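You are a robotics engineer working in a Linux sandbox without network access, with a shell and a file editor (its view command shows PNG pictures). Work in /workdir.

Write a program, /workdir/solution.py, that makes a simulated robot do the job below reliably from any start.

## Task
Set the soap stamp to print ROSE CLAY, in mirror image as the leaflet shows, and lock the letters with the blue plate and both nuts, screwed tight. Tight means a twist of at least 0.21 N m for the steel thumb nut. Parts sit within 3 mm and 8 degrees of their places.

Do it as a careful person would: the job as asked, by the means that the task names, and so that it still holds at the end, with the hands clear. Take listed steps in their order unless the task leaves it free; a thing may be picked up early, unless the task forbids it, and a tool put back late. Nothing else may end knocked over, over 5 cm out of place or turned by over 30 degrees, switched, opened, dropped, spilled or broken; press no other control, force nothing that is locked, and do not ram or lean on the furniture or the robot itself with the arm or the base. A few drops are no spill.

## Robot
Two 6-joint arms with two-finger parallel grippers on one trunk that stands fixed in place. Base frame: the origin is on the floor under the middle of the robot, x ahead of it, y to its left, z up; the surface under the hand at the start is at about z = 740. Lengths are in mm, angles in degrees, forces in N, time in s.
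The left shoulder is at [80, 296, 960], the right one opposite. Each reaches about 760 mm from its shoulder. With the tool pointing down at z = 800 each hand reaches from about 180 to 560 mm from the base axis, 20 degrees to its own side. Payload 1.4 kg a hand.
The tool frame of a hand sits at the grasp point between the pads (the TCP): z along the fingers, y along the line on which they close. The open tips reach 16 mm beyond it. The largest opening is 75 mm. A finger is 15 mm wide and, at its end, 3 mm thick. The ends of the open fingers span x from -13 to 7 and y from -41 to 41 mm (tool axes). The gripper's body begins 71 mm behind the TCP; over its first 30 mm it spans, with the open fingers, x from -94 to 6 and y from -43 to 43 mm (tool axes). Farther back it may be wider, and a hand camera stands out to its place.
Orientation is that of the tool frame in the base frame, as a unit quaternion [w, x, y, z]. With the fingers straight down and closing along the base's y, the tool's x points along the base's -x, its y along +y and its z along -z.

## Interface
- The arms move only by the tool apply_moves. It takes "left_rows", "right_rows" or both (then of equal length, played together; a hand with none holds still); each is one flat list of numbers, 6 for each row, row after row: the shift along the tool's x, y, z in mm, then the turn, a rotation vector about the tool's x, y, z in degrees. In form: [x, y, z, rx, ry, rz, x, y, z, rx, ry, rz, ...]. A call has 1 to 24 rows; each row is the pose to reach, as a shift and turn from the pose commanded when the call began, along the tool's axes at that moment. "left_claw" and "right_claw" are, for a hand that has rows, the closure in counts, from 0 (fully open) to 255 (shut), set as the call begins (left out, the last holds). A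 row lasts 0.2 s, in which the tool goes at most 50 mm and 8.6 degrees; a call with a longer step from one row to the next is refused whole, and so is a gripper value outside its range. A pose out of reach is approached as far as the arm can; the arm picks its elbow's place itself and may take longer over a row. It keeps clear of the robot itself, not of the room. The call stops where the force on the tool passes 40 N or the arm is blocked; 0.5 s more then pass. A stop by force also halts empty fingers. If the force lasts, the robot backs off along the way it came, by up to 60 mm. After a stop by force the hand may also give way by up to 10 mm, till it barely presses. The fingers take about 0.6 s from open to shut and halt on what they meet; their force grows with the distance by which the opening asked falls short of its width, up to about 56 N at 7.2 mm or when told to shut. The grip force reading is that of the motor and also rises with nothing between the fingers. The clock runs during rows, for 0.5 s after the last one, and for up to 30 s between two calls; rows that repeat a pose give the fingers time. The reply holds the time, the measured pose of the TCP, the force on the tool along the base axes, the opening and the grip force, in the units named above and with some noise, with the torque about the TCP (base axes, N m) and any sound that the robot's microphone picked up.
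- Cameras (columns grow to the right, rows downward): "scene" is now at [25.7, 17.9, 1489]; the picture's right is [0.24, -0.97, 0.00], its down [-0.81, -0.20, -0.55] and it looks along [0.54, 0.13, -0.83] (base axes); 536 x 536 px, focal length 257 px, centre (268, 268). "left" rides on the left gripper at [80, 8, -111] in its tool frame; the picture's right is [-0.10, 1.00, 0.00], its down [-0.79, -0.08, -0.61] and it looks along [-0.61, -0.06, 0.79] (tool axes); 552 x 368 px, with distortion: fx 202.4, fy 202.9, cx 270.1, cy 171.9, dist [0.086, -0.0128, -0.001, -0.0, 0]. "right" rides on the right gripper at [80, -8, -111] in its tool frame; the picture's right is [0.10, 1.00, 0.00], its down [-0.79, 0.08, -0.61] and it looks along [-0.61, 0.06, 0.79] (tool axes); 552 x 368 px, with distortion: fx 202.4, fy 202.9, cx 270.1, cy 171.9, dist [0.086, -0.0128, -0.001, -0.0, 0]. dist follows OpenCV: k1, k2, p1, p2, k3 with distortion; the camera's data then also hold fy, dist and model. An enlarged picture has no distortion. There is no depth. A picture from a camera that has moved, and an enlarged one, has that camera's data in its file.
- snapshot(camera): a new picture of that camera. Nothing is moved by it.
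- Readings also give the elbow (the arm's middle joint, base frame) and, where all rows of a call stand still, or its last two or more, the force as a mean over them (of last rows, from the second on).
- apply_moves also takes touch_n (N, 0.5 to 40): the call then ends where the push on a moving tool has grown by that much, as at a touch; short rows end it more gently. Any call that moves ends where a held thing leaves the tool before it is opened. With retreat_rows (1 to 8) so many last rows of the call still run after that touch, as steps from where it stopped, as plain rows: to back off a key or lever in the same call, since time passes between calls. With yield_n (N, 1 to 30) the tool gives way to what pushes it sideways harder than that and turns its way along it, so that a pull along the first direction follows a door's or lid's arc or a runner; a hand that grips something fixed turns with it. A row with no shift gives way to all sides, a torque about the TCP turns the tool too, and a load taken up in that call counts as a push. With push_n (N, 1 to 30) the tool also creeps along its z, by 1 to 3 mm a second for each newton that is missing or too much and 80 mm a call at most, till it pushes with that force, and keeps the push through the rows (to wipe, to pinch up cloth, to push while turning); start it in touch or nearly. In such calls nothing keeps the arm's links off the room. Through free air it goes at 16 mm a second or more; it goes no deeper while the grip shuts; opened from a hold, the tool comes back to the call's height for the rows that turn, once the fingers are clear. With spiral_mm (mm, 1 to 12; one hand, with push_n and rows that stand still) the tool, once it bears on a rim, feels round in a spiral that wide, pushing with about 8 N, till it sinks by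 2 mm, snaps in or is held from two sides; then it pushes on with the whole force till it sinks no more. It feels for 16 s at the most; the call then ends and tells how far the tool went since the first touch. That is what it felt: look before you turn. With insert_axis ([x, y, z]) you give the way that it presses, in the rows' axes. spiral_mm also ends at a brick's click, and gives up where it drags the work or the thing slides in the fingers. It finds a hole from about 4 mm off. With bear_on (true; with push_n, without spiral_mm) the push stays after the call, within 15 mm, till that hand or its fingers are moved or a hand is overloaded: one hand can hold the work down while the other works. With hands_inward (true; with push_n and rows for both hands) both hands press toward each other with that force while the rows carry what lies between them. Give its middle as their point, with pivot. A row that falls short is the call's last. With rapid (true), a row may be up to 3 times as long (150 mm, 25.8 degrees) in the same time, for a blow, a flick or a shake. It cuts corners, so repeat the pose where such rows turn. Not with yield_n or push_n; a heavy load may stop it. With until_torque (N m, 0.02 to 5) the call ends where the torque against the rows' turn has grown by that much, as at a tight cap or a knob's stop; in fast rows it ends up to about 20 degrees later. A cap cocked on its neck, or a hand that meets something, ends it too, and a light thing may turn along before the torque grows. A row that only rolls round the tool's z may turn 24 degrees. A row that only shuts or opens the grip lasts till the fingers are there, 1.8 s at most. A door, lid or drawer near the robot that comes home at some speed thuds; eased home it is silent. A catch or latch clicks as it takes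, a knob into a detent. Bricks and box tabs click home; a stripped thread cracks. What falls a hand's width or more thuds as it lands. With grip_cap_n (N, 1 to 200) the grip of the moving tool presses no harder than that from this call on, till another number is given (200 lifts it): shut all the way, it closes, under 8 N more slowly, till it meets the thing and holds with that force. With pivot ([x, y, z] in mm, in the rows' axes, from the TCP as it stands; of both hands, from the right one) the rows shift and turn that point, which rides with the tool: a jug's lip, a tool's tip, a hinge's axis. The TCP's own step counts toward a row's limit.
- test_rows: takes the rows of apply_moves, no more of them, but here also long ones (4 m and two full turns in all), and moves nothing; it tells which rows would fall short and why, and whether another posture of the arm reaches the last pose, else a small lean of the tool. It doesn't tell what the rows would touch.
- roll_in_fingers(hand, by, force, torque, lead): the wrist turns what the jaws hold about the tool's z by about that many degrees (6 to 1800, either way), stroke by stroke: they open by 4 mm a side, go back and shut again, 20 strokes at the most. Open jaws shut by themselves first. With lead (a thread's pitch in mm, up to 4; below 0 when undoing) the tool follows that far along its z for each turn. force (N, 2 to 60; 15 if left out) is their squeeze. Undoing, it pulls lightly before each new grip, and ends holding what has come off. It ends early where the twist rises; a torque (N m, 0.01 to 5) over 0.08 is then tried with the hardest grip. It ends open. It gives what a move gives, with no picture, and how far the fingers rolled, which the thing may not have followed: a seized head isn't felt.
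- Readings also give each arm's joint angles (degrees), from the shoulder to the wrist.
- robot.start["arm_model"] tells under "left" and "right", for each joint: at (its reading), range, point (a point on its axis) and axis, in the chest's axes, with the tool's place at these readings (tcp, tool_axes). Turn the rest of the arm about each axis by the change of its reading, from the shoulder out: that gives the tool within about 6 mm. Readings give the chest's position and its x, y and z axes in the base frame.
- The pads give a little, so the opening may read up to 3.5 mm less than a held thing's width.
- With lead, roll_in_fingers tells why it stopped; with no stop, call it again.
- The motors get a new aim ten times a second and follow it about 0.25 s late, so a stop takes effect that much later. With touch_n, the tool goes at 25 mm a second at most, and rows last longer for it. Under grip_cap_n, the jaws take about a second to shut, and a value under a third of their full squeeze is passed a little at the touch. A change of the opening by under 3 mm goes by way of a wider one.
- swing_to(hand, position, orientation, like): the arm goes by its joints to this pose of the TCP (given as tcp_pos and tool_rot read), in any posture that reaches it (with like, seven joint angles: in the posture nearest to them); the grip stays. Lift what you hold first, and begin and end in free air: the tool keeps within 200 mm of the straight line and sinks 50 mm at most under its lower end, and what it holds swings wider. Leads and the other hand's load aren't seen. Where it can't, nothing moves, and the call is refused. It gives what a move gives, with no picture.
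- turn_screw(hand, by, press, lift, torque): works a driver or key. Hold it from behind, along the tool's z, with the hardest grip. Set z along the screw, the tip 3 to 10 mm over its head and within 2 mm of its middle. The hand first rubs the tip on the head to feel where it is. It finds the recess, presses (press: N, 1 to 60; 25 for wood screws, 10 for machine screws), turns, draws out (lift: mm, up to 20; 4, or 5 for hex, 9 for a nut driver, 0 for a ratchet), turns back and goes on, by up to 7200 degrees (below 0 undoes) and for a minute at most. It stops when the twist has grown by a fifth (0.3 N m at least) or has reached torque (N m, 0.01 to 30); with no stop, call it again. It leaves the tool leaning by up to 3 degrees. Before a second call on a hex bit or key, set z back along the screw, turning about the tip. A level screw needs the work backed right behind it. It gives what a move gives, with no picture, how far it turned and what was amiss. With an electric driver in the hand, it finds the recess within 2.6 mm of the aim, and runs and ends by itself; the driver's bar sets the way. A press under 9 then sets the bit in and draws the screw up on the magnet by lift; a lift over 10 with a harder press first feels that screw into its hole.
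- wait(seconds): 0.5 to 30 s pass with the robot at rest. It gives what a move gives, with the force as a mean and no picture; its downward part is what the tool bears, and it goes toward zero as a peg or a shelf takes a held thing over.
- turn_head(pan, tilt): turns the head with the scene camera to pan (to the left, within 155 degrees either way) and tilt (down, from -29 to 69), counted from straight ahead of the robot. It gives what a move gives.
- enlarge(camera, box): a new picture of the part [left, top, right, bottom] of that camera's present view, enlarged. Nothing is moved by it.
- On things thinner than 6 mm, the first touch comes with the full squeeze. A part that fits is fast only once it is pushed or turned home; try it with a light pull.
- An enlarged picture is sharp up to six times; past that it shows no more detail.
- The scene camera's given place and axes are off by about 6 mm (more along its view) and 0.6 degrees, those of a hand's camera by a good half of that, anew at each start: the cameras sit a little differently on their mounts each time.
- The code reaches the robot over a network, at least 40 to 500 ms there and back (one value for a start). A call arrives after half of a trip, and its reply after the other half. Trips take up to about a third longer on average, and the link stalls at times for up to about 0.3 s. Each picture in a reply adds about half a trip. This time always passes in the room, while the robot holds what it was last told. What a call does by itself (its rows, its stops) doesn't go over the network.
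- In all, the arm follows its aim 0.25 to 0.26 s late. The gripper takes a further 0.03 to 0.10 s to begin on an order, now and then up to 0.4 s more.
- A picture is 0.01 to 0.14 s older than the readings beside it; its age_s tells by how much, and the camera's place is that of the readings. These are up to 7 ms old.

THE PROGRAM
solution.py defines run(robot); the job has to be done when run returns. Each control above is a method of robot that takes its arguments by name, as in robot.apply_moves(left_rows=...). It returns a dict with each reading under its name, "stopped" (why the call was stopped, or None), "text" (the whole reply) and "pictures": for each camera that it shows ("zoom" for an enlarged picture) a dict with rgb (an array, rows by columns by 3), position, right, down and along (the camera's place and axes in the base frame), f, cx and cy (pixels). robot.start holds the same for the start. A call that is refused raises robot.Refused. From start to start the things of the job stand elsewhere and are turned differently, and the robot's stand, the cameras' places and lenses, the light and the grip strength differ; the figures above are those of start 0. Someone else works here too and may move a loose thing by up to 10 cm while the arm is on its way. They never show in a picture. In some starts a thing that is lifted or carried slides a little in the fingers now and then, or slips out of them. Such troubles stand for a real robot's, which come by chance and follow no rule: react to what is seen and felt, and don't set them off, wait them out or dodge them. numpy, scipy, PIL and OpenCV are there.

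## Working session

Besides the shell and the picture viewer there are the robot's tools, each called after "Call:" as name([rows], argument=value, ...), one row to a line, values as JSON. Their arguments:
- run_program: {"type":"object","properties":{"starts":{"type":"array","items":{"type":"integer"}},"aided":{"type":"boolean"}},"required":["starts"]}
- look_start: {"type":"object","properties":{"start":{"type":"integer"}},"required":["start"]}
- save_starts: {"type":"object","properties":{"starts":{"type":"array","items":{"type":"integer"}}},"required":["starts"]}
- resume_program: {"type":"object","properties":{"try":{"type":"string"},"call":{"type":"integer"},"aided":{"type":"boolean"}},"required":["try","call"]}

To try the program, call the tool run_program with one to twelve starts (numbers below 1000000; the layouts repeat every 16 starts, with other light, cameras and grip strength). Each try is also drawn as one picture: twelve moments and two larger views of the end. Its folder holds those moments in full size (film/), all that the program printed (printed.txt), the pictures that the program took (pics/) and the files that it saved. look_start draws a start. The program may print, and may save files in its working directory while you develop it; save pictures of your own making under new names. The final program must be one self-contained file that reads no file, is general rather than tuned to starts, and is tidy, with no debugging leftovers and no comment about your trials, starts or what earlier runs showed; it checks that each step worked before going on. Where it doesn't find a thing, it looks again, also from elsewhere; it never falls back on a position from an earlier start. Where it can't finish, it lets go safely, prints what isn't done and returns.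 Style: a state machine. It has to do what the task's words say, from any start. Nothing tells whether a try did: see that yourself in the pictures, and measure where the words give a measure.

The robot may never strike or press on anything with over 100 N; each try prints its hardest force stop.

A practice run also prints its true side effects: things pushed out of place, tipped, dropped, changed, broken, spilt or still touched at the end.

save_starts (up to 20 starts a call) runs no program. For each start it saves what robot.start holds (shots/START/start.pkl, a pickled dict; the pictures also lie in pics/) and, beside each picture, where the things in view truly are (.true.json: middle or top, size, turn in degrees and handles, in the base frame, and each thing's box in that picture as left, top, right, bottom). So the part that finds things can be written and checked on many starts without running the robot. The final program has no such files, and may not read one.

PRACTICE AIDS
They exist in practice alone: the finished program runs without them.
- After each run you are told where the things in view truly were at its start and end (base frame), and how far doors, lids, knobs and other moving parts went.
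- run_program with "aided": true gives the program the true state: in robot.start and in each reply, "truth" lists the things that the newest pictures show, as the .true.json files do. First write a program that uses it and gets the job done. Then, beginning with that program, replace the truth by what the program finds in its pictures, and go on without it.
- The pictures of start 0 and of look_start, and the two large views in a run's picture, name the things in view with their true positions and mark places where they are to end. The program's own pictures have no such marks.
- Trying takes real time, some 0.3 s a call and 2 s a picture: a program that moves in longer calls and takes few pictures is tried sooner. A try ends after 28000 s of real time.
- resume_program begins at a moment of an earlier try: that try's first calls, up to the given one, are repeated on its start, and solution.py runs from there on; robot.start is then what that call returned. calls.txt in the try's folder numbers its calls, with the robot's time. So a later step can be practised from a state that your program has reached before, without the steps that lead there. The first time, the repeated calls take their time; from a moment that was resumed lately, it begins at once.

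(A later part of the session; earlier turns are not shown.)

```bash
cd /workdir && cat src/f_plan.py
```

```text
# ---------------------------------------------------------------- things and the room round them

SOLIDS = {'holder': [corners((-92, -38, 0), (92, 38, HOLDER_TOP + 2))]
          + [corners((x - 4, -4, 0), (x + 4, 4, STUD_TOP)) for x in (STUD_X, -STUD_X)],
          'rest': [corners((x - 6, -36, 0), (x + 6, 36, REST_TOP)) for x in (50, -50)],
          'block': [corners((-7, -9, 0), (7, 9, LETTER_TOP))],
          'plate': [corners((-88, -29, 0), (88, 29, PLATE_TOP))],
          'nut': [corners((-13, -13, 0), (13, 13, NUT_TOP))]}


class Part:
    """A thing on the table. Once it is in its place on the holder, seat is its pose there."""

    def __init__(self, name, kind, T, seat=None):
        self.name, self.kind, self.T, self.seat = name, kind, T, seat

    @property
    def solids(self):
        return [carry(self.T, solid) for solid in SOLIDS[self.kind]]

    @property
    def corners(self):
        return np.vstack(self.solids)

    @property
    def place(self):
        return self.T[:3, 3]

    @property
    def upright(self):
        return tilt_of(self.T) < 25

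    @property
    def shape(self):
        return SHAPES[self.kind if self.upright else 'fallen ' + self.kind]

    @property
    def top(self):
        return self.place[2] + SOLIDS[self.kind][0][-1, 2]

    def covers(self, place, margin=0.0):
        """Whether this place lies over the part."""
        return (np.abs(carry(inv(self.T), place)[:2]) < SOLIDS[self.kind][0][-1, :2] + margin).all()


class Obstacles:
    """Solids, each taken as an upright box that reaches down to the table."""

    def __init__(self, solids):
        boxes = [cv2.minAreaRect(np.float32(solid[:, :2])) for solid in solids]
        self.middles, self.halves = (np.array([box[i] for box in boxes]).reshape(-1, 2) / (i + 1) for i in (0, 1))
        self.axes = np.array([turn(Z, box[2])[:2, :2] for box in boxes]).reshape(-1, 2, 2)
        self.tops = np.array([solid[:, 2].max() for solid in solids])

    def gaps(self, points):
        """How near each box comes to each point."""
        local = (points[None, :, :2] - self.middles[:, None]) @ self.axes
        return np.maximum((np.abs(local) - self.halves[:, None]).max(2), points[:, 2] - self.tops[:, None])

    def clearance(self, points, floor=0.0):
        return self.gaps(points)[self.tops > floor + 3].min(initial=99.0)


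def grid(low, high, pitch):
    sides = [np.linspace(a, b, int(np.ceil(abs(b - a) / pitch)) + 1) for a, b in zip(low, high)]
    return np.array(list(itertools.product(*sides)))


@functools.lru_cache
def hand_points(opening):
    """Points on the fingers, the gripper's body and the camera, in the tool's frame."""
    depths, backs, widths = np.array(FINGER[::-1]).T
    points = [grid((-105, -43, -71), (6, 43, -71), 15), grid((-105, -43, -101), (-105, 43, -71), 15),
              grid((68, -32, -123), (92, 32, -99), 13)]
    for z, side in itertools.product((16, 11, 5, -2, -11, -22, -34, -46, -58), (1, -1)):
        inner, outer = opening / 2, opening / 2 + np.interp(z, depths, widths)
        points.append(grid((np.interp(z, depths, backs), side * inner, z), (7, side * outer, z), 12))
    return np.vstack(points)


def about(point, R):
    return shift(*point) @ R @ shift(*-np.asarray(point, float))


# ---------------------------------------------------------------- ways to hold a part

PAD = 11.0
Grip = collections.namedtuple('Grip', 'width openings heights offsets twists tilt foot lean')
GRIPS = {'block': Grip(13.3, (36, 24), (23.5, 21), (0,), (0, 12, -12, 24, -24), 18, 8, 20),
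         'nut': Grip(28.2, (50, 40), (11, 9), (0,), (0,), 10, 14, 42),
         'plate': Grip(57.5, (75,), (2, 2), (0, 25, -25, 68, -68), (0, 9, -9, 18, -18), 10, 88, 8)}
TILTS = (-32, -15, 0, 10, 20, 30, 40, 48, 56)
Grasp = collections.namedtuple('Grasp', 'cost tool hold opening')


def lowest(tool, opening=30):
    return carry(tool, hand_points(opening))[:, 2].min()


def grasps(part):
    """Ways to take a part: the tool's pose, and the part's pose in the tool once the jaws have squared it."""
    grip, T = GRIPS[part.kind], part.T
    floor = part.corners[:, 2].min() + 1.5
    if part.kind == 'plate':
        floor = max(floor - 4.5, TABLE - 1)
    turns = {'block': range(0, 360, 90), 'plate': (0, 180), 'nut': range(0, 360, 20)}[part.kind]
    sides = [(turn(Z, a), grip.heights[not part.upright], grip.openings, grip.twists, 0.0) for a in turns]
    if part.kind == 'block':
        sides += [(turn(X, a), LETTER_TOP / 2, (52,), (0, 12, -12), 1.0) for a in (90, -90)]
    for (side, height, openings, twists, extra), offset, tilt in itertools.product(sides, grip.offsets, TILTS):
        across, point = (T @ side)[:3, 1], carry(T, (offset, 0, height))
        if abs(across[2]) > 0.35 or (part.upright and tilt < 0):
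            continue
        tool = shift(*point) @ downward(np.degrees(np.arctan2(-across[0], across[1])), tilt) @ shift(z=-PAD)
        raised = max(0.0, floor - lowest(tool))
        if raised > 7:
            continue
        tool = shift(z=raised) @ tool
        squared = about(point, turn(np.cross(across, tool[:3, 1]), np.degrees(1))) @ T
        hold = inv(tool) @ squared @ (side if part.kind == 'nut' else np.eye(4))
        for twisted, opening in itertools.product(twists, openings):
            cost = abs(tilt - grip.tilt) / 25 + (twisted / 16) ** 2 + abs(offset) / 40 + 1.5 * (opening != openings[0])
            yield Grasp(cost + extra, about(point, turn(Z, twisted)) @ tool, hold, opening)


def tilt_in(hold):
    """The tool's tilt when the part that it holds stands upright."""
    return np.degrees(np.arctan2(-hold[0, 2], -hold[2, 2]))


def setting(kind, hold, T):
    """The tool's pose that sets the held part down at this pose, or so near to it that it rights itself."""
    tool, grip = T @ inv(hold), GRIPS[kind]
    lean = np.clip(tilt_in(inv(tool)), -32, 52 if tilt_of(T) < 25 else 46) - tilt_in(inv(tool))
    if abs(lean) > grip.lean or abs(tool[2, 1]) > 0.4:
        return None
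    edge = T[:3, 3] - grip.foot * np.sign(lean) * np.cross(tool[:3, 1], Z)
    return about(edge, turn(tool[:3, 1], -lean)) @ tool


# ---------------------------------------------------------------- ways into the holder
# A way is a row of steps in the holder's frame, from where the part hovers to where it is pressed home.
# Each step is a pose of the part and the force with which it is to press there.

Step = collections.namedtuple('Step', 'pose force')


def seats(part):
    if part.kind == 'nut':
        return [shift(x, 0, HOLDER_TOP + PLATE_TOP) for x in (STUD_X, -STUD_X)]
    if part.kind == 'plate':
        return [flat(0, 0, HOLDER_TOP, half) for half in (0, 180)]
    halves = (0, 180) if part.name in 'OS' else (0,)
    return [flat(*POCKETS[part.name], HOLDER_TOP - POCKET_DEPTH, half) for half in halves]


def block_way(seat, toward):
    """One corner of the foot dips into the pocket and is pushed into the pocket's corner; then the block
    is righted and sinks."""
    toward = np.array(toward)
    keys = [  # lean, shift toward that corner in x and y, height over the rim, sideways and downward force
        (1, 0, -7, 8, 0, 0), (1, -5.5, -7, 7, 0, 0), (1, -5.5, -7, 4, 0, 0), (1, -5.5, -7, 1, 0, 0),
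        (1, -5.5, -7, -1, 0, 2), (1, -5.5, -7, -1.5, 0, 4), (1, -4, -5, -2, 0.5, 5), (1, -2, -2.5, -2.5, 1.2, 5),
        (1, 0, 0, -3, 2, 5), (1, 0, 0, -3.5, 3.3, 5), (1, 0, 0, -4, 4.5, 5), (1, 0, 0, -4, 4.5, 5),
        (.75, 0, 0, -4.5, 4.5, 6), (.5, 0, 0, -5, 4, 6), (.25, 0, 0, -6, 3.5, 7), (0, 0, 0, -7, 2.5, 7),
        (-.2, 0, 0, -8, 1, 8), (0, 0, 0, -10, -1, 7), (0, 0, 0, -11, 0, 6), (0, 0, 0, -11, 0, 6)]
    return [Step(shift(*(seat[:2, 3] + toward * (x, y)), HOLDER_TOP + z)
                 @ about(np.r_[toward * (7, 9), 0], turn((-11 * toward[1], 13 * toward[0], 0), lean))
                 @ pose(axes=seat[:3, :3]), np.r_[push * toward, -down]) for lean, x, y, z, push, down in keys]


def plate_way(seat, side):
    """One long bar goes down beside a row of letters; the plate slides along until the row is in its window,
    is drawn against it, and is then levelled and stirred down over the studs."""
    keys = [(22, 4, z, 0, 0, down) for z, down in ((50, 0), (45, 0), (40, 0), (37, 2), (36, 4), (36, 4))]
    keys += [(22, 4, 36, 5 * np.sin(a), 0, 4) for a in np.radians(np.arange(20, 361, 20))]
    keys += [(22, 2, 35, 0, -1.5, 4), (22, 0, 34, 0, -3.5, 4), (22, 0, 34, 0, -3.5, 4)]
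    keys += [(max(0, 22 - 2 * i), 0, min(34, 40 - 0.8 * i), 3.5 * np.sin(0.9 * i), -3.5 * np.cos(0.9 * i), 6)
             for i in range(1, 20)] + [(0, 0, 24, 0, 0, 6)] * 2
    return [Step(shift(0, side * y, z) @ about((0, side * 24.5, 0), turn(X, -side * roll)) @ pose(axes=seat[:3, :3]),
                 np.array([along, side * across, -down])) for roll, y, z, along, across, down in keys]


def nut_way(seat, start, sweep):
    """The nut is set on the stud's end, stirred until it finds it, and turned."""
    keys = [(0, 6, 0, 0, 0), (0, 3, 0, 0, 0), (0, 0, 0, 0, 1), (0, -1, 0, 0, 4), (0, -1, 0, 0, 4)]
    keys += [(0, -1, r * np.cos(0.7 * i), r * np.sin(0.7 * i), 4) for i, r in enumerate(np.linspace(1.2, 3.5, 20))]
    keys += [(a, -1, 0, 0, 5) for a in np.linspace(0, sweep, int(sweep / 7.5) + 2)]
    return [Step(flat(*seat[:2, 3], STUD_TOP + z, start - a), np.array([x, y, -down])) for a, z, x, y, down in keys]


HAND_CORNERS = np.vstack([corners((-105, -43, -101), (6, 43, -71)), corners((68, -32, -123), (92, 32, -99))])
TRUNK_FRONT = (174, 882)  # x and z within which no part of a hand can go
LAST_RESORT = 8.0


def meets_trunk(reading):
    return (carry(reading, HAND_CORNERS)[:, ::2] < TRUNK_FRONT).all(1).any()


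def distance(side, places):
    return norm(np.asarray(places)[..., :2] - (60, 300 * side))


def outward(side, place):
    """The heading from this shoulder to the place."""
    return np.degrees(np.arctan2(place[1] - 300 * side, place[0] - 60))


def strain(arm, tool):
    """The cost of working at this pose: small where the joints have room, endless where they have not."""
    if joint_room(arm.side, tool) < -15:
        return np.inf
    reading = arm.reading_for(tool)
    if meets_trunk(reading):
        return np.inf
    out = unit((reading[:3, 3] - (60, 300 * arm.side, 0)) * (1, 1, 0))
    for spare, cost in ((8, 0.0), (1, LAST_RESORT)):
        room = min(joint_room(arm.side, shift(*(spare * out + up * Z)) @ reading) for up in (0, 25))
        if room > 1.5:
            return cost + max(0.0, 20 - room) ** 2 / 150 + max(0.0, 245 - reading[0, 3]) / 6
    return np.inf


def stroke(arm, axis, hold):
    """The heading at which a stroke on a nut at this place begins, and how far it can turn."""
    middle = outward(arm.side, axis)
    free = [a for a in range(0, 101, 20)
            if all(strain(arm, flat(*axis, middle + s * a) @ inv(hold)) < LAST_RESORT for s in (1, -1))]
    half = max((a for i, a in enumerate(free) if a == 20 * i), default=0)
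    return middle + half, 2 * half


# ---------------------------------------------------------------- what to do with a part

Move = collections.namedtuple('Move', 'cost arm grasp spot')
Way = collections.namedtuple('Way', 'cost seat steps')
Nudge = collections.namedtuple('Nudge', 'cost arm start step')
NOWHERE = Move(np.inf, None, None, None)


def cheapest(options, default=None):
    return min((option for option in options if option.cost < np.inf), key=lambda option: option.cost, default=default)


class Planner:
    """Plans for one part among the others. Tool poses at which something went wrong before cost more."""

    def __init__(self, arms, part, parts, holder, setbacks=(), keep_free=()):
        self.arms, self.part, self.H, self.setbacks, self.keep_free = arms, part, holder, setbacks, keep_free
        self.others = [other for other in parts if other is not part]
        self.obstacles = Obstacles([solid for other in self.others for solid in other.solids])
        self.known_ways = {}

    def shunned(self, arm, tool):
        return 2.0 * sum(by is arm and norm(twist(inv(T) @ tool) / [30, 30, 30, 7, 7, 7]) < 1 for by, T in self.setbacks)

    def effort(self, arm, tool, opening, floor=TABLE):
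        """The cost of having the open hand at this pose."""
        cost = strain(arm, tool)
        if cost < np.inf:
            gap = self.obstacles.clearance(carry(tool, hand_points(opening)), floor)
            cost += np.inf if gap < -2 else max(0.0, 10 - gap) ** 2 / 20 + self.shunned(arm, tool)
        return cost

    def ways(self, arm, hold):
        part, tilt = self.part, tilt_in(hold)
        taken = [other.seat[:3, 3] for other in self.others if other.seat is not None and other.kind == part.kind]
        if abs(hold[1, 1]) < 0.9 or not (5 if part.kind == 'block' else -8) < tilt < (43 if part.kind == 'plate' else 33):
            return
        for seat in seats(part):
            if part.kind == 'block':
                for toward in itertools.product((1, -1), repeat=2):
                    crowded = any(norm(place - seat[:3, 3] - 19 * toward[0] * X) < 1 for place in taken)
                    yield 4.0 * crowded, seat, block_way(seat, toward)
            elif part.kind == 'plate':
                yield from ((abs(tilt) / 20, seat, plate_way(seat, side)) for side in (1, -1))
            elif not any(norm(place - seat[:3, 3]) < 1 for place in taken):
                start, sweep = stroke(arm, carry(self.H, seat[:3, 3] + 8 * Z), hold)
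                if sweep >= 120:
                    yield (200 - sweep) / 40, seat, nut_way(seat, start - yaw_of(self.H), sweep)

    def way(self, arm, hold):
        """The best way for this arm to put the part in its place, held like that."""
        key = (arm.name,) + tuple(np.round(hold[:3].ravel(), 1))
        if key not in self.known_ways:
            options, best = [], Way(np.inf, None, None)
            for cost, seat, steps in self.ways(arm, hold):
                first, last = (self.H @ step.pose @ inv(hold) for step in (steps[0], steps[-1]))
                cost += max(strain(arm, first), strain(arm, last)) + self.shunned(arm, first)
                options.append(Way(cost, seat, steps))
            for way in sorted(options, key=lambda way: way.cost):
                if way.cost < best.cost:
                    best = cheapest([best, way._replace(cost=way.cost + 5 * self.hampered(arm, hold, way))], best)
            self.known_ways[key] = best
        return self.known_ways[key]

    def hampered(self, arm, hold, way):
        """Whether the arm lacks the room to push sideways as the way asks."""
        aims = (pressing(arm.side, arm.reading_for(self.H @ P @ inv(hold)), self.H[:3, :3] @ force)
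                for P, force in way.steps[::2] if norm(force[:2]) > 3.4)
        return any(meets_trunk(aim) or joint_room(arm.side, aim) < 0.5 for aim in aims)

    def picks(self):
        """The best way for each arm to come by each hold."""
        best, floor = {}, self.part.corners[:, 2].min()
        for grasp, arm in itertools.product(list(grasps(self.part)), self.arms):
            key = (arm.name,) + tuple(np.round(grasp.hold[:3].ravel(), 1))
            if grasp.cost < best.get(key, NOWHERE).cost:
                cost = grasp.cost + self.effort(arm, grasp.tool, grasp.opening, floor)
                best[key] = cheapest([best.get(key, NOWHERE), Move(cost, arm, grasp, None)], NOWHERE)
        return sorted((move for move in best.values() if move.arm), key=lambda move: move.cost)

    def direct(self, picks):
        return cheapest([move._replace(cost=move.cost + self.way(move.arm, move.grasp.hold).cost) for move in picks],
                        NOWHERE)

    def by_the_table(self, picks):
        """Where to stand the part so that it can then be taken to its place, or else where to lay it
        so that it can then be stood up."""
        postures = [np.eye(4)] + ([] if self.part.upright else LYING[self.part.kind])
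        return next((move for posture in postures for move in [self.set_aside(picks, posture)] if move.arm), NOWHERE)

    def set_aside(self, picks, posture):
        kind = self.part.kind
        lying = Part(self.part.name, kind, shift(z=TABLE) @ posture)

        def onward(arm, hold):
            if lying.upright:
                return self.way(arm, hold).cost
            return np.inf if setting(kind, hold, np.eye(4)) is None else 0.0

        finals = {(arm.name,) + tuple(np.round(grasp.hold[:3].ravel(), 1)):
                  Move(grasp.cost + onward(arm, grasp.hold), arm, grasp, None)
                  for grasp in reversed(list(grasps(lying))) for arm in self.arms}
        finals, picks = ([move for arm in self.arms for move in sorted(
            (m for m in moves if m.arm is arm and m.cost < np.inf), key=lambda m: m.cost)[:6]]
            for moves in (finals.values(), [m for m in picks if setting(kind, m.grasp.hold, posture) is not None]))
        if not picks:
            return NOWHERE
        spots = grid((270, -420, TABLE), (540, 460, TABLE), 22)
        crowd = Obstacles([solid for other in self.others for solid in other.solids] + list(self.keep_free))
        room = crowd.gaps(spots - 99 * Z).min(0)
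        awkward = sum(np.min([m.cost + (distance(m.arm.side, spots) - 420).clip(0) / 40 for m in moves], 0)
                      for moves in (picks, finals) if moves)
        awkward = awkward + (75 - room).clip(0) / 20 + (norm(spots - self.H[:3, 3]) + norm(spots - self.part.place)) / 500
        found = []
        for i in [i for i in awkward.argsort() if room[i] > 38][:60]:
            options = [self.through(flat(*spots[i], yaw) @ posture, picks, finals, crowd) for yaw in range(0, 360, 30)]
            found += [move._replace(cost=move.cost + awkward[i] / 2) for move in options if move.arm]
            if len(found) > 12:
                break
        return cheapest(found, NOWHERE)

    def through(self, T, picks, finals, crowd):
        body = carry(T, grid(*SOLIDS[self.part.kind][0][[0, -1]], 10))
        if crowd.clearance(body - 99 * Z) < 22 or body[:, 0].min() < AREA[0, 0] + 45:
            return NOWHERE
        after = 0.0
        if finals:
            after = min(m.cost + self.effort(m.arm, T @ inv(m.grasp.hold), m.grasp.opening) for m in finals)
        if after == np.inf:
            return NOWHERE
        headings = range(0, 360, 60) if self.part.kind == 'nut' else (0,)
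        tools = [(m, T @ turn(Z, a), setting(self.part.kind, m.grasp.hold, T @ turn(Z, a))) for m in picks for a in headings]
        return cheapest([m._replace(cost=m.cost + after + self.effort(m.arm, tool, m.grasp.opening), spot=spot)
                         for m, spot, tool in tools if tool is not None], NOWHERE)

    def best(self, picks):
        """Straight to its place where that goes well, else by way of a spot on the table."""
        direct = self.direct(picks)
        if direct.cost < 3.5:
            return direct
        detour = self.by_the_table(picks)
        return cheapest([direct, detour._replace(cost=detour.cost / 2 + 2.5)], NOWHERE)

    def nudge(self):
        """How to push the part with the shut fingers to where there is room and reach to grip it."""
        part, options = self.part, []
        body, floor = carry(part.T, grid(*SOLIDS[part.kind][0][[0, -1]], 7)), part.corners[:, 2].min()
        letters = Obstacles([other.corners for other in self.others if other.kind == 'block' and other.seat is None])
        for heading in range(0, 360, 15):
            steps = np.outer(range(0, 80, 10), turn(Z, heading)[:3, 0])
            gaps, spared = (np.array([crowd.clearance(body + step, floor) for step in steps])
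                            for crowd in (self.obstacles, letters))
            for i in range(3, len(steps)):
                end = part.place + steps[i]
                if spared[1:i + 1].min() > min(spared[0] - 1, 20) and in_area(end - 60 * X):
                    options.append(((min(gaps[0], 8) - gaps[:i + 1]).clip(0).max() + max(0.0, 40 - gaps[i]) / 6 + i / 10
                                    + max(0.0, min(distance(1, end), distance(-1, end)) - 480) / 25, steps[i]))
        nudges, itself, middle = [], Obstacles(part.solids), np.r_[body.mean(0)[:2], floor + 5]
        for (cost, step), arm, tilt, aside in itertools.product(sorted(options, key=lambda option: option[0])[:40],
                                                                self.arms, (0, 20, 40), range(-60, 61, 30)):
            tool = downward(outward(arm.side, middle) + aside, tilt)
            starts = (shift(*middle - back * unit(step)) @ tool @ shift(z=-17) for back in range(16, 120, 4))
            start = next((T for T in starts if itself.clearance(carry(T, hand_points(0)), floor) > 3), tool)
            step = step + (middle - carry(start, 17 * Z)) * 0.4
            efforts = (self.effort(arm, T, 0, floor) for T in (start, shift(*step) @ start))
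            nudges.append(Nudge(cost + tilt / 30 + abs(aside) / 60 + sum(efforts), arm, start, step))
        return cheapest(nudges)


# ---------------------------------------------------------------- bringing the holder within reach

Drag = collections.namedtuple('Drag', 'cost arm tools poses blockers')
TRAIL, WORK_REACH = 115.0, 500.0


def overreach(H, reach):
    """By how much the pockets and the studs lie farther from the shoulders than this, at the worst."""
    pockets, studs = carry(H, corners((-29, -17, 0), (29, 17, 0))), carry(H, [(x, 0, 0) for x in (STUD_X, -STUD_X)])
    return max(min(distance(side, pockets).max() for side in (1, -1)),
               np.minimum(distance(1, studs), distance(-1, studs)).max()) - reach


def trailed(H, end, heading, length):
    """The holder's poses, 10 mm apart, while the stud at this end is drawn along a straight line."""
    stud, along, poses = carry(H, (end * STUD_X, 0, 0)), end * H[:3, 0], [H]
    step = 10 * turn(Z, heading)[:3, 0]
    for _ in range(int(length / 10)):
        stud, along = stud + step, unit(step + TRAIL * along)
        poses.append(flat(*(stud - STUD_X * along), np.degrees(np.arctan2(end * along[1], end * along[0]))))
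    return poses


def plan_drag(arms, holder, parts, movable):
    """How to draw the holder nearer by a stud, and which of the movable parts are in the way."""
    loose = [part for part in parts if part is not holder and part.seat is None]
    points = [np.vstack([grid(*solid[[0, -2]], 12) for solid in SOLIDS[part.kind]]) for part in loose]
    owner = np.repeat(np.arange(len(loose)), [len(p) for p in points])
    points = np.vstack([carry(part.T, p) for part, p in zip(loose, points)] + [np.zeros((0, 3))])
    options = []
    for end, heading in itertools.product((1, -1), range(0, 360, 12)):
        poses, blockers = trailed(holder.T, end, heading, 300), set()
        pushed = max(0.0, -end * holder.T[:3, 0] @ turn(Z, heading)[:3, 0])
        gaps = [(np.abs(carry(inv(P), points)[:, :2]) - (92, 38)).max(1) for P in poses]
        for i, P in enumerate(poses[1:], 1):
            blockers |= {loose[k] for k in owner[gaps[i] < np.minimum(gaps[0] - 0.5, 12 + 0.6 * i)]}
            if blockers - set(movable) or carry(P, SOLIDS['holder'][0])[:, 0].min() < AREA[0, 0] + 40 or pushed * i > 5:
                break
            handed = sum(min(distance(side, part.place) - 540, 1) > 0 or distance(side, P[:3, 3]) > WORK_REACH - 35
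                         for part in movable for side in [max((1, -1), key=lambda s: -distance(s, part.place))])
            cost = (max(0.0, overreach(P, WORK_REACH - 25)) / 4 + max(0.0, overreach(P, WORK_REACH - 70)) / 50 + i / 12
                    + abs(wrap(yaw_of(P) - yaw_of(holder.T))) / 60 + 2 * pushed + len(blockers) + 0.4 * handed
                    + max(0.0, 275 - carry(P, SOLIDS['holder'][0])[:, 0].min()) / 15)
            if overreach(P, 0) < overreach(holder.T, 0) - 15:
                options.append((cost, end, poses[:i + 1], sorted(blockers, key=lambda part: part.name)))
    for cost, end, poses, blockers in sorted(options, key=lambda option: option[0])[:200]:
        drags = []
        for arm, heading, tilt in itertools.product(arms, range(0, 360, 30), (10, 20, 30, 40)):
            hold = shift(end * STUD_X, 0, HOLDER_TOP + 8) @ downward(heading, tilt) @ shift(z=-PAD)
            tools = [P @ hold for P in poses]
            drags.append(Drag(tilt / 20 + max(strain(arm, tools[i]) for i in (0, len(tools) // 2, -1)), arm, tools,
                              poses, blockers))
        if cheapest(drags):
            return cheapest(drags)
    return None
```

```bash
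cd /workdir && cat src/g_stock.py; cat dev/devhead.py dev/devtail.py dev/drops.py
```

```text
# ---------------------------------------------------------------- taking stock

WORDS, SPARE_LETTERS, NUTS = 'ROSECLAY', 'KT', ('nut 1', 'nut 2')


def cover_up(view, part, grow=3):
    for solid in part.solids:
        view.hide(solid, grow)


def name_blocks(found, letters):
    """Give each block that was found the letter that suits the whole set best."""
    table = np.array([[max(scores[letter, q] for q in range(4)) for letter in letters] for _, scores in found])
    for i, k in zip(*linear_sum_assignment(-table.reshape(len(found), len(letters)))):
        (T, scores), letter = found[i], letters[k]
        if table[i, k] > max(0.6, max(scores.values()) - 0.12):
            yield Part(letter, 'block', T @ turn(Z, 90 * max(range(4), key=lambda q: scores[letter, q])))


def seated_nut(view, H, seat):
    """The pose of the nut on this stud, if there is one."""
    fits = [fit_edges([view], SHAPES['nut'], H @ seat @ shift(z=z), [.7, .7, 4, .2, .2, .01], reaches=(4, 3, 2, 2))
            for z in (0, 4, 8)]
    fit = max(fits, key=lambda fit: fit.support)
    face = view.project(carry(fit.T, [(9 * np.cos(a), 9 * np.sin(a), NUT_TOP) for a in np.arange(0, 6.2, .4)]))
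    blue = view.sample(face, view.coloured(BLUE).astype(np.float32)).mean()
    say('   stud', seat[0, 3], fit.support, blue, twist(inv(H @ seat) @ fit.T)[:3])  # DEV
    return fit.T if fit.support > 0.6 and blue < 0.3 else None


def plate_height(view, H):
    """How far the plate lies above the holder."""
    plate = fit_edges([view], SHAPES['plate'], H @ shift(z=HOLDER_TOP + 1), [1, 1, 3, .5, .5, .5], reaches=(4, 3, 2, 2))
    rim = fit_edges([view], SHAPES['rim'], H, [1, 1, 3, .2, .2, .2], reaches=(4, 3, 2, 2))
    say('   rim', rim.support, rim.count, twist(inv(H) @ rim.T), 'plate', plate.support, twist(inv(H) @ plate.T))  # DEV
    say('   plate height', (inv(rim.T) @ plate.T)[2, 3] - HOLDER_TOP)  # DEV
    return (inv(rim.T) @ plate.T)[2, 3] - HOLDER_TOP


def plate_and_rest(view, H, before):
    seat, fit = shift(z=HOLDER_TOP), find_plate(view)
    if fit is None:
        return []
    home = fit_edges([view], SHAPES['plate'], H @ seat, [1, 1, 2, .5, .5, .5], reaches=(4, 3, 2, 2))
    say('   plate', fit.support, twist(inv(H) @ fit.T), 'home', home.support, twist(inv(H @ seat) @ home.T))  # DEV
    if home.support > max(0.5, fit.support - 0.08) and norm(twist(inv(H @ seat) @ home.T)) < 3:
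        return [Part('plate', 'plate', H @ seat, seat)]
    if fit.support < 0.45:
        return []
    plate = Part('plate', 'plate', fit.T)
    if tilt_of(fit.T) > 3 or plate.top > TABLE + 30 or norm(fit.T[:2, 3] - H[:2, 3]) < 50:
        return [plate]
    by_rest = 'rest' not in before or norm(before['rest'].place[:2] - fit.T[:2, 3]) < 25
    level = TABLE + REST_TOP * (by_rest and fit.T[2, 3] > TABLE + 3)
    plate.T = levelled(resting(view, fit.T, shift(z=level)), level)
    return [plate, Part('rest', 'rest', levelled(plate.T, TABLE))] if level > TABLE else [plate]


def pocketed(view, H):
    """The blocks that stand in pockets. Only those in their own, the right way round, have a seat."""
    for letter in WORDS:
        seat = seats(Part(letter, 'block', H))[0]
        scores = read_letter(view, H @ seat, 2)
        (other, quarter), best = max(scores.items(), key=lambda item: item[1])
        turned = H @ seat @ turn(Z, 90 * quarter)
        if scores[letter, 0] > max(0.6, best - 0.07) and pale_strokes(view, H @ seat, letter):
            yield Part(letter, 'block', H @ seat, seat)
        elif best > 0.8 and quarter % 2 == 0 and pale_strokes(view, turned, other):
            yield Part(other, 'block', turned)


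def loose_parts(view, known, held):
    """The blocks and nuts that the picture shows besides the known parts and the held one."""
    def wanted(names):
        return [name for name in names if name != held and name not in known and name not in found]

    def note(new):
        for part in list(new):
            found[part.name] = part
            cover_up(view, part)
            cover_up(bare, part)

    found, view, bare = {}, view.copy(), view.copy()
    supports = [part for part in known.values() if part.kind in ('holder', 'plate')]
    for part in known.values():
        cover_up(bare, part)
        if part.kind in ('block', 'nut'):
            cover_up(view, part)
    note(name_blocks(find_blocks(bare.copy()), wanted(WORDS + SPARE_LETTERS)))
    if wanted(NUTS):
        note(Part(name, 'nut', levelled(fit.T, TABLE)) for name, fit in zip(wanted(NUTS), find_nuts(bare, TABLE)))
    if wanted(WORDS):
        strays = [fit.T for fit in find_strays(view, 'block', supports)]
        note(name_blocks([(T, read_letter(view, T)) for T in strays if tilt_of(T) < 25], wanted(WORDS + SPARE_LETTERS)))
        note(Part(name, 'block', T) for name, T in zip(wanted(WORDS + SPARE_LETTERS), [T for T in strays if tilt_of(T) >= 25]))
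    for support in supports:
        fits = [fit for fit in find_nuts(view, support.top) if support.covers(fit.T[:3, 3])] if wanted(NUTS) else []
        note(Part(name, 'nut', fit.T) for name, fit in zip(wanted(NUTS), fits))
    if wanted(NUTS):
        note(Part(name, 'nut', fit.T) for name, fit in zip(wanted(NUTS), find_strays(bare, 'nut', [])))
    return found


def take_stock(view, before, held):
    """All the parts that the picture shows, by name, but for the one that is held. What the plate hides or
    the nuts lock, and the spare letters if they are not seen, are taken to be where they were."""
    fit = find_holder(view, [before['holder'].T] if 'holder' in before else [])
    if fit is None or fit.support < 0.45:
        return {}
    view.camera = shift(z=TABLE - fit.T[2, 3]) @ view.camera
    H = levelled(fit.T, TABLE)
    parts = {'holder': Part('holder', 'holder', H), **{name: before[name] for name in ('rest',) if name in before}}

    def keep(kinds):
        parts.update({name: Part(name, part.kind, H @ part.seat, part.seat) for name, part in before.items()
                      if part.kind in kinds and part.seat is not None})

    if any(part.kind == 'nut' and part.seat is not None for part in before.values()):
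        keep(['plate'])
    elif held != 'plate':
        parts.update({part.name: part for part in plate_and_rest(view, H, before)})
    parts.update({part.name: part for part in sorted(pocketed(view, H), key=lambda part: part.seat is not None)
                  if part.name != held})
    plate = parts.get('plate')
    if plate is not None and plate.top > TABLE + 24 and any(plate.covers(carry(H, (*at, 0)), 20) for at in POCKETS.values()):
        keep(['block'])
    if plate is not None and plate.seat is not None:
        found = [(seated_nut(view, H, seat), seat) for seat in seats(Part('nut', 'nut', H))]
        parts.update({name: Part(name, 'nut', T, seat) for name, (T, seat) in
                      zip([name for name in NUTS if name != held], [pair for pair in found if pair[0] is not None])})
    parts.update(loose_parts(view, parts, held))
    return {**{name: before[name] for name in SPARE_LETTERS if name in before}, **parts}
import pickle, traceback, time as _time
LOG=[]; START=[]
np.set_printoptions(precision=2,suppress=True,linewidth=250)
def say(*a): print(len(LOG),*[round(float(x),2) if isinstance(x,(float,np.floating)) else x for x in a])
def trace(arm,r):
    k=LOG[-1][1]; h=arm.name
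    e=arm.reading; opt={a:b for a,b in k.items() if 'rows' not in a}
    extra={a:b for a,b in r.items() if a not in arm.link.robot.start and 'stopped' not in a and a not in ('truth',) and 'mean force' not in a and 'joints allow' not in a}
    say(f"  {r['clock']:.1f}s {h[0]} n{len(k.get(h+'_rows',[]))//6}",opt,arm.tool[:3,3].round(1),'err',(e[:3,3]-arm.aim[:3,3]).round(1),twist(e@inv(arm.aim))[3:].round(1),'F',np.round(r.get(h+'_mean force',r[h+'_ft_force']),1),'op',r[h+'_opening'],(r['stopped'] or '')[:90],str(extra or '')[:160])
def dump():
    for _,_,r in LOG+[(0,0,START[0])]:
        for p in r.get('pictures',{}).values():
            if 'rgb' in p: p['jpg']=cv2.imencode('.jpg',np.ascontiguousarray(p.pop('rgb')),[cv2.IMWRITE_JPEG_QUALITY,97,cv2.IMWRITE_JPEG_SAMPLING_FACTOR,cv2.IMWRITE_JPEG_SAMPLING_FACTOR_444])[1].tobytes()
    pickle.dump(LOG,open('log.pkl','wb')); pickle.dump(SNAPS,open('snaps.pkl','wb')); pickle.dump(START[0],open('start.pkl','wb')); print('\n'*3000)

def hover_note(job):
    part=job.part; t=truth_of(part.name,(job.arm.tool@job.hold)[:3,3]); th=truth_of('holder',job.H[:3,3])
    B=inv(job.H)@job.arm.tool@job.hold; mid=(0,0,{'block':15.5,'plate':3,'nut':9}[part.kind]); c=carry(B,mid)
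    s=f"est-plan {(c-carry(job.way.steps[0].pose,mid)).round(1)}"
    if t is None or th is None: return s
    e=carry(inv(flat(*th['centre'][:2],740,th['yaw'])),t['centre'])-c
    return s+f" true-est {e.round(1)} tilt {tilt_of(B):.0f}/{t['tilt']}"
SNAPS=[]
def snap(job,state):
    P=lambda p:None if p is None else (p.name,p.kind,p.T,p.seat)
    SNAPS.append(dict(call=len(LOG),state=state.__name__,parts=[P(p) for p in job.parts.values()],part=P(job.part),hold=job.hold,arm=job.arm and job.arm.name,
        setbacks=[(a.name,T) for a,T in job.setbacks],tight=set(job.tight),
        arms=[dict(name=a.name,side=a.side,lens=a.lens,mount=a.mount,white=a.white,aim=a.aim,errors=dict(vars(a.errors))) for a in job.arms]))

def truth_of(part_name,place):
    n={'holder':'stamp holder','plate':'keeper plate','rest':'plate rest'}.get(part_name) or ('steel thumb nut' if 'nut' in part_name else f'letter {part_name.lower()} block')
    for _,_,r in LOG[::-1][:12]:
        ts=[t for t in r.get('truth',[]) if t['name']==n]
        if ts: return min(ts,key=lambda t:norm(np.array(t['centre'][:2])-place[:2]))
def true_note(job,part,T):
    t=truth_of(part.name,T[:3,3])
    return '' if t is None else f"true{(T[:2,3]-t['centre'][:2]).round(0)}{wrap(yaw_of(T)-t['yaw'],180):.0f}"
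def stock_note(job,found):
    return ' '.join(f"{n}{'*' if p.seat is not None else ''}({p.place[0]:.0f},{p.place[1]:.0f},{p.place[2]:.0f},{yaw_of(p.T):.0f}"+(f",t{tilt_of(p.T):.0f}" if tilt_of(p.T)>1 else '')+')' for n,p in found.items())
_run=run
def run(robot):
    try: _run(robot)
    except Exception: traceback.print_exc(file=__import__('sys').stdout)
    finally: dump()

MOST_TROUBLES=30
_deliver=Job.deliver; DROPPED=set()
def deliver(self):
    rng=np.random.default_rng(int(abs(self.part.place[0])*1000)); name=self.part.name; arm=self.arm
    if name not in DROPPED and name in ('R','S','C','Y','plate','nut 1','nut 2'):
        DROPPED.add(name)
        goal=self.H[:3,3] if self.move.spot is None else self.move.spot[:3,3]
        share=rng.choice([0,.3,.6,.9])*(name!='plate' or .6)
        T=shift(*((goal-arm.tool[:3,3])*(share,share,0)))@arm.tool
        if joint_room(arm.side,T)>3: arm.travel(T,TRAVEL_HEIGHT)
        arm.play([arm.aim]*3,75); say('DROP',name,share)
        raise Trouble('dropped on purpose')
    return _deliver(self)
Job.deliver=deliver
```

```bash
cd /workdir && sed -n 1,300p src/h_job.py
```

```text
# ---------------------------------------------------------------- the job

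TRAVEL_HEIGHT, LOOK_HEIGHT = 852.0, 790.0
PARKING = ((250, 480, 960), (150, 560, 960))
TIGHT_TORQUE, NUT_GRIP, NUT_OPENING = 0.3, 30, 42
MOST_TROUBLES, MOST_ATTEMPTS, MOST_VAIN_LOOKS = 14, 16, 5


class Job:
    """The state machine. Each state is a method that checks its own outcome and returns the next state;
    a Trouble leads to recover, and from there to a new survey of the table."""

    def __init__(self, robot):
        self.link = Link(robot)
        self.arms = [Arm(self.link, name) for name in ('left', 'right')]
        self.parts, self.snug, self.tight, self.setbacks = {}, set(), set(), []
        self.arm = self.part = self.move = self.way = self.drag_plan = self.hold = None
        self.troubles = self.vain_looks = 0
        self.surveyed = False
        self.attempts = collections.Counter()

    def run(self):
        state = self.survey
        while state:
            say('STATE', state.__name__, self.part and self.part.name); snap(self, state)  # DEV
            try:
                state = state()
            except (Trouble, self.link.robot.Refused) as trouble:
                print(f'{state.__name__}: {trouble}')
                self.troubles += 1
                endings = {self.give_up: self.withdraw, self.withdraw: None}
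                state = endings.get(state, self.recover if self.troubles < MOST_TROUBLES else self.give_up)

    # ------------------------------------------------------------ what is known

    @property
    def H(self):
        return self.parts['holder'].T

    def undone(self):
        """The names of the parts that are not yet in their places, in the order of the job."""
        def done(part):
            return part is not None and part.seat is not None and (part.kind != 'nut' or part.seat[0, 3] in self.tight)
        return [name for name in (*WORDS, 'plate', *NUTS) if not done(self.parts.get(name))]

    def missing(self):
        return [name for name in ('holder', *WORDS, 'plate', *NUTS) if name not in self.parts]

    def strays(self):
        """The loose parts that lie on the holder, the highest first."""
        loose = [part for part in self.parts.values() if part.seat is None and part.kind in GRIPS
                 and part.corners[:, 2].min() > TABLE + 6 and self.parts['holder'].covers(part.corners.mean(0), 4)]
        return sorted(loose, key=lambda part: -part.corners[:, 2].max())

    def due(self):
        """The parts whose turn it is, in the order in which they are best taken."""
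        undone = self.undone()
        names = [name for name in undone if name in WORDS] or (['plate'] if 'plate' in undone else undone)
        return [self.parts[name] for name in names if name in self.parts]

    def planner(self, holder=None, keep_free=()):
        return Planner(self.arms, self.part, list(self.parts.values()), self.H if holder is None else holder,
                       self.setbacks, keep_free)

    def as_held(self):
        return Move(0.0, self.arm, Grasp(0.0, None, self.hold, min(75, round(self.arm.opening) + 22)), None)

    def seat(self, seat):
        self.part.seat, self.part.T, self.hold = seat, self.H @ seat, None

    # ------------------------------------------------------------ looking

    def locate(self, part, reach, shape, points):
        """A picture from the hand and the part's fit in it, looked for within this reach of its known place."""
        arm = self.arm
        sight = part.place - (arm.tool @ arm.mount)[:3, 3]
        view = arm.look(part.corners if points is None else carry(part.T, points), 3 + reach * arm.lens[0] / norm(sight))
        if self.hold is not None:
            cover_up(view, Part('held', self.part.kind, arm.tool @ self.hold))
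        pixels = reach * view.f / norm(sight)
        turnable = part.kind != 'nut' or not part.upright
        guesses = [shift(*(unit(sight) * reach * deep)) @ about(part.place, turn(Z, reach * turned * turnable)) @ part.T
                   for deep in (0, -.5, .5) for turned in (0, -.2, .2)]
        found = search_edges(view, shape, guesses, pixels, max(1.5, pixels / 25))
        if not found:
            return view, Fit(part.T, 0.0, 0, np.zeros((6, 6)))
        for other in self.parts.values():
            on_it = part.kind == 'holder' and other.seat is not None
            before_it = norm(other.place - view.camera[:3, 3]) < norm(sight) and other.corners[:, 2].max() > part.place[2] + 3
            if other is not part and other.kind != 'plate' * on_it and (on_it or before_it) \
                    and not (other is self.part and self.hold is not None):
                cover_up(view, Part('other', other.kind, found[0][1] @ inv(part.T) @ other.T))
        spread = [reach] * 3 + [4, 4, .01 if part.kind == 'nut' else 4]
        fits = [fit_edges([view], shape, T, spread, prior=part.T) for _, T, _ in found[:4]]
        return view, max(fits, key=lambda fit: fit.support * np.sqrt(fit.count))

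    def glimpse(self, part, reaches, shape, points):
        """The first picture in which the part is found, and its fit there."""
        for reach in reaches:
            view, fit = self.locate(part, reach, shape, points)
            if not part.upright and part.kind != 'plate' and fit.support < 0.8:
                others = find_strays(view, part.kind, [p for p in self.parts.values() if p.kind in ('holder', 'plate')])
                fit = max([fit] + [other for other in others if norm(other.T[:3, 3] - part.place) < 30 + reach],
                          key=lambda fit: fit.support)
            say('sight', part.name, reach, fit.support, fit.count, twist(inv(part.T) @ fit.T))  # DEV
            steep = unit(view.camera[:3, 3] - carry(fit.T, 30 * Z)) @ fit.T[:3, 2] > 0.55
            readable = part.kind == 'block' and part.upright and steep
            if fit.support > (0.5 if self.arm.errors.seen else 0.65) and fit.count > 20 \
                    and (not readable or shows_letter(view, fit.T, part.name, slack=1, least=0.3, margin=0.17)):
                return view, fit
        return None, None

    def sight(self, part, reaches=(15, 40), shape=None, points=None):
        """Look at a part from where the hand is, and put right its pose and the arm's errors.
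        What is seen amiss is looked at again, since the hand or the part may still be moving."""
        arm, expected, shape = self.arm, part.place, shape or part.shape
        for allowed in (8, 2, 2, 3):
            view, fit = self.glimpse(part, reaches, shape, points)
            place = np.zeros(3) if fit is None else fit.T[:3, 3]
            if norm(place - expected) < allowed:
                break
            expected = place
            self.link('wait', seconds=1.0)
        if fit is None:
            raise Trouble(f'{part.name} is not where it was')
        if tilt_of(part.T) < 0.01:
            moved = norm(fit.T[:2, 3] - part.T[:2, 3]) - 8 if arm.errors.seen else 0.0
            across = max(moved, 2.0 if part.kind == 'holder' else 3.0)
            arm.learn(fit, part.T, [across, across, .5, .3, .3, 99 if part.kind == 'nut' else across / 2])
            start, view.camera = arm.tool @ arm.mount @ inv(view.camera) @ fit.T, arm.tool @ arm.mount
            fit = fit_edges([view], shape, start, [2, 2, .25, .1, .1, .01 if part.kind == 'nut' else 2],
                            prior=levelled(start, part.place[2]), reaches=(4, 2.5, 2))
            fit.T = levelled(fit.T, part.place[2])
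            say('   refit', fit.support, twist(inv(part.T) @ fit.T), 'errors', arm.errors.at(arm.reading), true_note(self, part, fit.T))  # DEV
        part.T = fit.T
        for other in self.parts.values():
            if other.seat is not None:
                other.T = self.H @ other.seat
        return view

    def sight_holder(self, reaches=(8, 30)):
        covered = 'plate' in self.parts and self.parts['plate'].seat is not None
        return self.sight(self.parts['holder'], reaches, SHAPES['covered' if covered else 'holder'],
                          None if covered else corners((-70, -38, HOLDER_TOP), (70, 38, HOLDER_TOP)))

    def holding(self):
        endwise = self.part.kind == 'block' and abs(self.hold[1, 2]) > 0.7
        width = LETTER_TOP if endwise else GRIPS[self.part.kind].width
        return abs(self.arm.opening - width) < (5.5 if self.part.kind == 'block' else 3)

    def check_hold(self):
        """Make sure that the part is still in the jaws, and see how it sits there now."""
        arm, shape = self.arm, self.part.shape
        if not self.holding():
            raise Trouble(f'{self.part.name} is not in the jaws')
        T, across = arm.tool @ self.hold, np.abs(self.hold[1, :3])
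        view = arm.look(Part('held', self.part.kind, T).corners, 12)
        pad, axis = carry(arm.tool, PAD * Z), arm.tool[:3, 1]
        guesses = [about(pad, turn(axis, a)) @ T for a in (0, -6, 6, -14, 14)]
        found = search_edges(view, shape, guesses, 9 * view.f / norm(pad - view.camera[:3, 3]), 2.0)
        spread = np.r_[4 - 3.3 * across, 1 + 7 * across] * np.r_[np.ones(5), .01 if self.part.kind == 'nut' else 1]
        fits = [fit_edges([view], shape, start, spread, prior=T) for start in [T] + [f[1] for f in found[:2]]]
        fit = max(fits, key=lambda fit: fit.support + 0.03 * (fit is fits[0]))
        say('held', self.part.name, fit.support, fit.count, twist(inv(T) @ fit.T), 'open', arm.opening)  # DEV
        if fit.support > 0.35:
            self.hold = inv(arm.tool) @ fit.T

    # ------------------------------------------------------------ the arms

    def park(self, arm, station=0):
        if arm.parked_at != station:
            x, y, z = PARKING[station]
            empty = arm is not self.arm or self.hold is None
            arm.travel(shift(x, y * arm.side, z) @ downward(0), TRAVEL_HEIGHT + 30, rest=1, opening=75 if empty else None)
            arm.parked_at = station
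            if empty and not arm.fingers_found:
                arm.find_fingers()

    def use(self, arm):
        """Clear the way for this arm; the first time, let it take its bearings from a large part."""
        for other in self.arms:
            if other is not arm and other.parked_at is None:
                self.park(other)
        self.arm, self.surveyed = arm, False
        if not arm.errors.seen:
            marks = [part for part in self.parts.values()
                     if part.kind == 'holder' or (part.kind == 'plate' and part.seat is None)]
            tries, self.attempts[arm.name] = self.attempts[arm.name], self.attempts[arm.name] + 1
            marks.sort(key=lambda part: distance(arm.side, part.place) - 60 * (part.kind == 'holder'))
            mark = marks[tries // 2 % len(marks)]
            heading, back = outward(arm.side, mark.place), max(45.0, distance(arm.side, mark.place) - 520)
            x, y, _ = carry(flat(*mark.place, heading), -back * X)
            arm.travel(shift(max(x, 260), y, 865 + 40 * (tries % 2)) @ downward(heading, 20), TRAVEL_HEIGHT + 20)
            self.sight_holder((45, 80)) if mark.kind == 'holder' else self.sight(mark, (45, 80))

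    def release(self, opening, height):
        self.arm.slacken()
        self.arm.rise(height, opening)
        self.hold = None

    # ------------------------------------------------------------ states

    def survey(self):
        """Take stock of the table with the scene camera, the hands out of its way."""
        for arm in self.arms:
            self.park(arm, self.vain_looks % len(PARKING))
        view, held = overview(self.link), None if self.hold is None else self.part.name
        for arm in self.arms:
            view.hide(carry(arm.tool, corners((-105, -45, -170), (100, 45, 45))))
        found = take_stock(view, self.parts, held)
        say('SURVEY', stock_note(self, found))  # DEV
        self.parts, self.surveyed = {**found, held: self.part} if held else found or self.parts, True
        if found and not self.missing():
            self.vain_looks = 0
            return self.decide
        print('not seen:', ', '.join(self.missing() if found else ['holder']))
        self.vain_looks += 1
        if not found:
            return self.survey if self.vain_looks < MOST_VAIN_LOOKS else self.give_up
        return self.decide if held else self.survey if self.vain_looks % 2 else self.search

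    def search(self):
        """Look over the table with the hands' cameras for what the scene camera does not show."""
        for (x, tilt), y in itertools.product(((290, 0), (470, 10), (650, 30)), (410, 80, -250)):
            if set(self.missing()) <= {'plate'}:
                break
            arm = self.arms[y < 0]
            self.use(arm)
            tool = shift(x + 30, y, TABLE) @ downward(0, tilt) @ shift(z=-190)
            arm.travel(arm.raised(tool, 0), TRAVEL_HEIGHT, opening=0)
            view = arm.look(corners((x - 100, y - 170, TABLE), (x + 100, y + 170, TABLE)))
            self.parts.update(loose_parts(view, self.parts, None))
            say('SEARCH', x, y, view.f, self.missing())  # DEV
        return self.decide

    def decide(self):
        """Choose the next step, and the arm and the grasp for it."""
        if not self.undone():
            return self.withdraw
        if self.hold is not None:
            return self.start_move(self.plan_move([self.as_held()]))
        if overreach(self.H, WORK_REACH) > 0 and not self.strays():
            return self.choose_drag([self.parts[name] for name in self.undone() if name in self.parts])
        if not self.due() and not self.strays():
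            return self.survey if self.vain_looks < MOST_VAIN_LOOKS else self.give_up
        for self.part in self.strays() or self.due():
            if self.part.kind == 'plate' and not (self.attempts['plate'] or self.surveyed):
                return self.survey
            if self.part.kind == 'block' and 'plate' not in self.undone():
                self.parts['plate'].seat = None
                return self.decide
            if self.part.seat is not None:
                return self.tighten
            move = self.plan_move(self.planner().picks())
            awkward = move.cost > 12 and not self.part.upright and self.attempts[self.part.name] % 2 == 0
            if move.arm and not awkward:
                return self.start_move(move)
        return self.nudge

    def choose_drag(self, movable):
        drag = self.drag_plan = plan_drag(self.arms, self.parts['holder'], list(self.parts.values()), movable)
        if drag is None:
            raise Trouble('the holder is out of reach and cannot be drawn nearer')
        if not drag.blockers:
            return self.drag
        self.part = drag.blockers[0]
        planner = self.planner(drag.poses[-1], [carry(T, SOLIDS['holder'][0]) for T in drag.poses])
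        return self.start_move(planner.by_the_table(planner.picks()))

    def plan_move(self, picks):
        """To its place on the holder if the part's turn has come, else to the table."""
        others = [part for part in self.strays() if part is not self.part]
        ready = self.part in self.due() and self.part.upright and not others and overreach(self.H, WORK_REACH) <= 0
        return self.planner().best(picks) if ready else self.planner().by_the_table(picks)

    def start_move(self, move):
        self.attempts[self.part.name] += 1
        if move.arm is None or self.attempts[self.part.name] > MOST_ATTEMPTS:
            raise Trouble(f'no way found to move {self.part.name}')
        say('MOVE', self.part.name, move.arm.name, move.cost, 'tilt', tilt_in(move.grasp.hold), None if move.spot is None else twist(move.spot))  # DEV
        self.move = move
        return self.pick if self.hold is None else self.deliver

    def pick(self):
        part, (_, arm, grasp, _), before = self.part, self.move, self.part.T
        self.use(arm)
        if part.T is not before:
            return self.decide
        hover = shift(z=max(LOOK_HEIGHT, part.corners[:, 2].max() + 15) - lowest(grasp.tool)) @ grasp.tool
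        arm.travel(arm.raised(grasp.tool, min(hover[2, 3], grasp.tool[2, 3] + 48)), TRAVEL_HEIGHT, opening=grasp.opening)
        self.sight(part)
        tool = part.T @ inv(before) @ grasp.tool
        if norm(twist(inv(before) @ part.T)) > 8 or norm(tool[:2, 3] - arm.tool[:2, 3]) > 14:
            return self.decide
        if arm.descend(tool) > 7:
            raise Trouble(f'the hand does not get down to {part.name}')
        if lowest(tool) < TABLE + 1:
            arm.touch_down()
```

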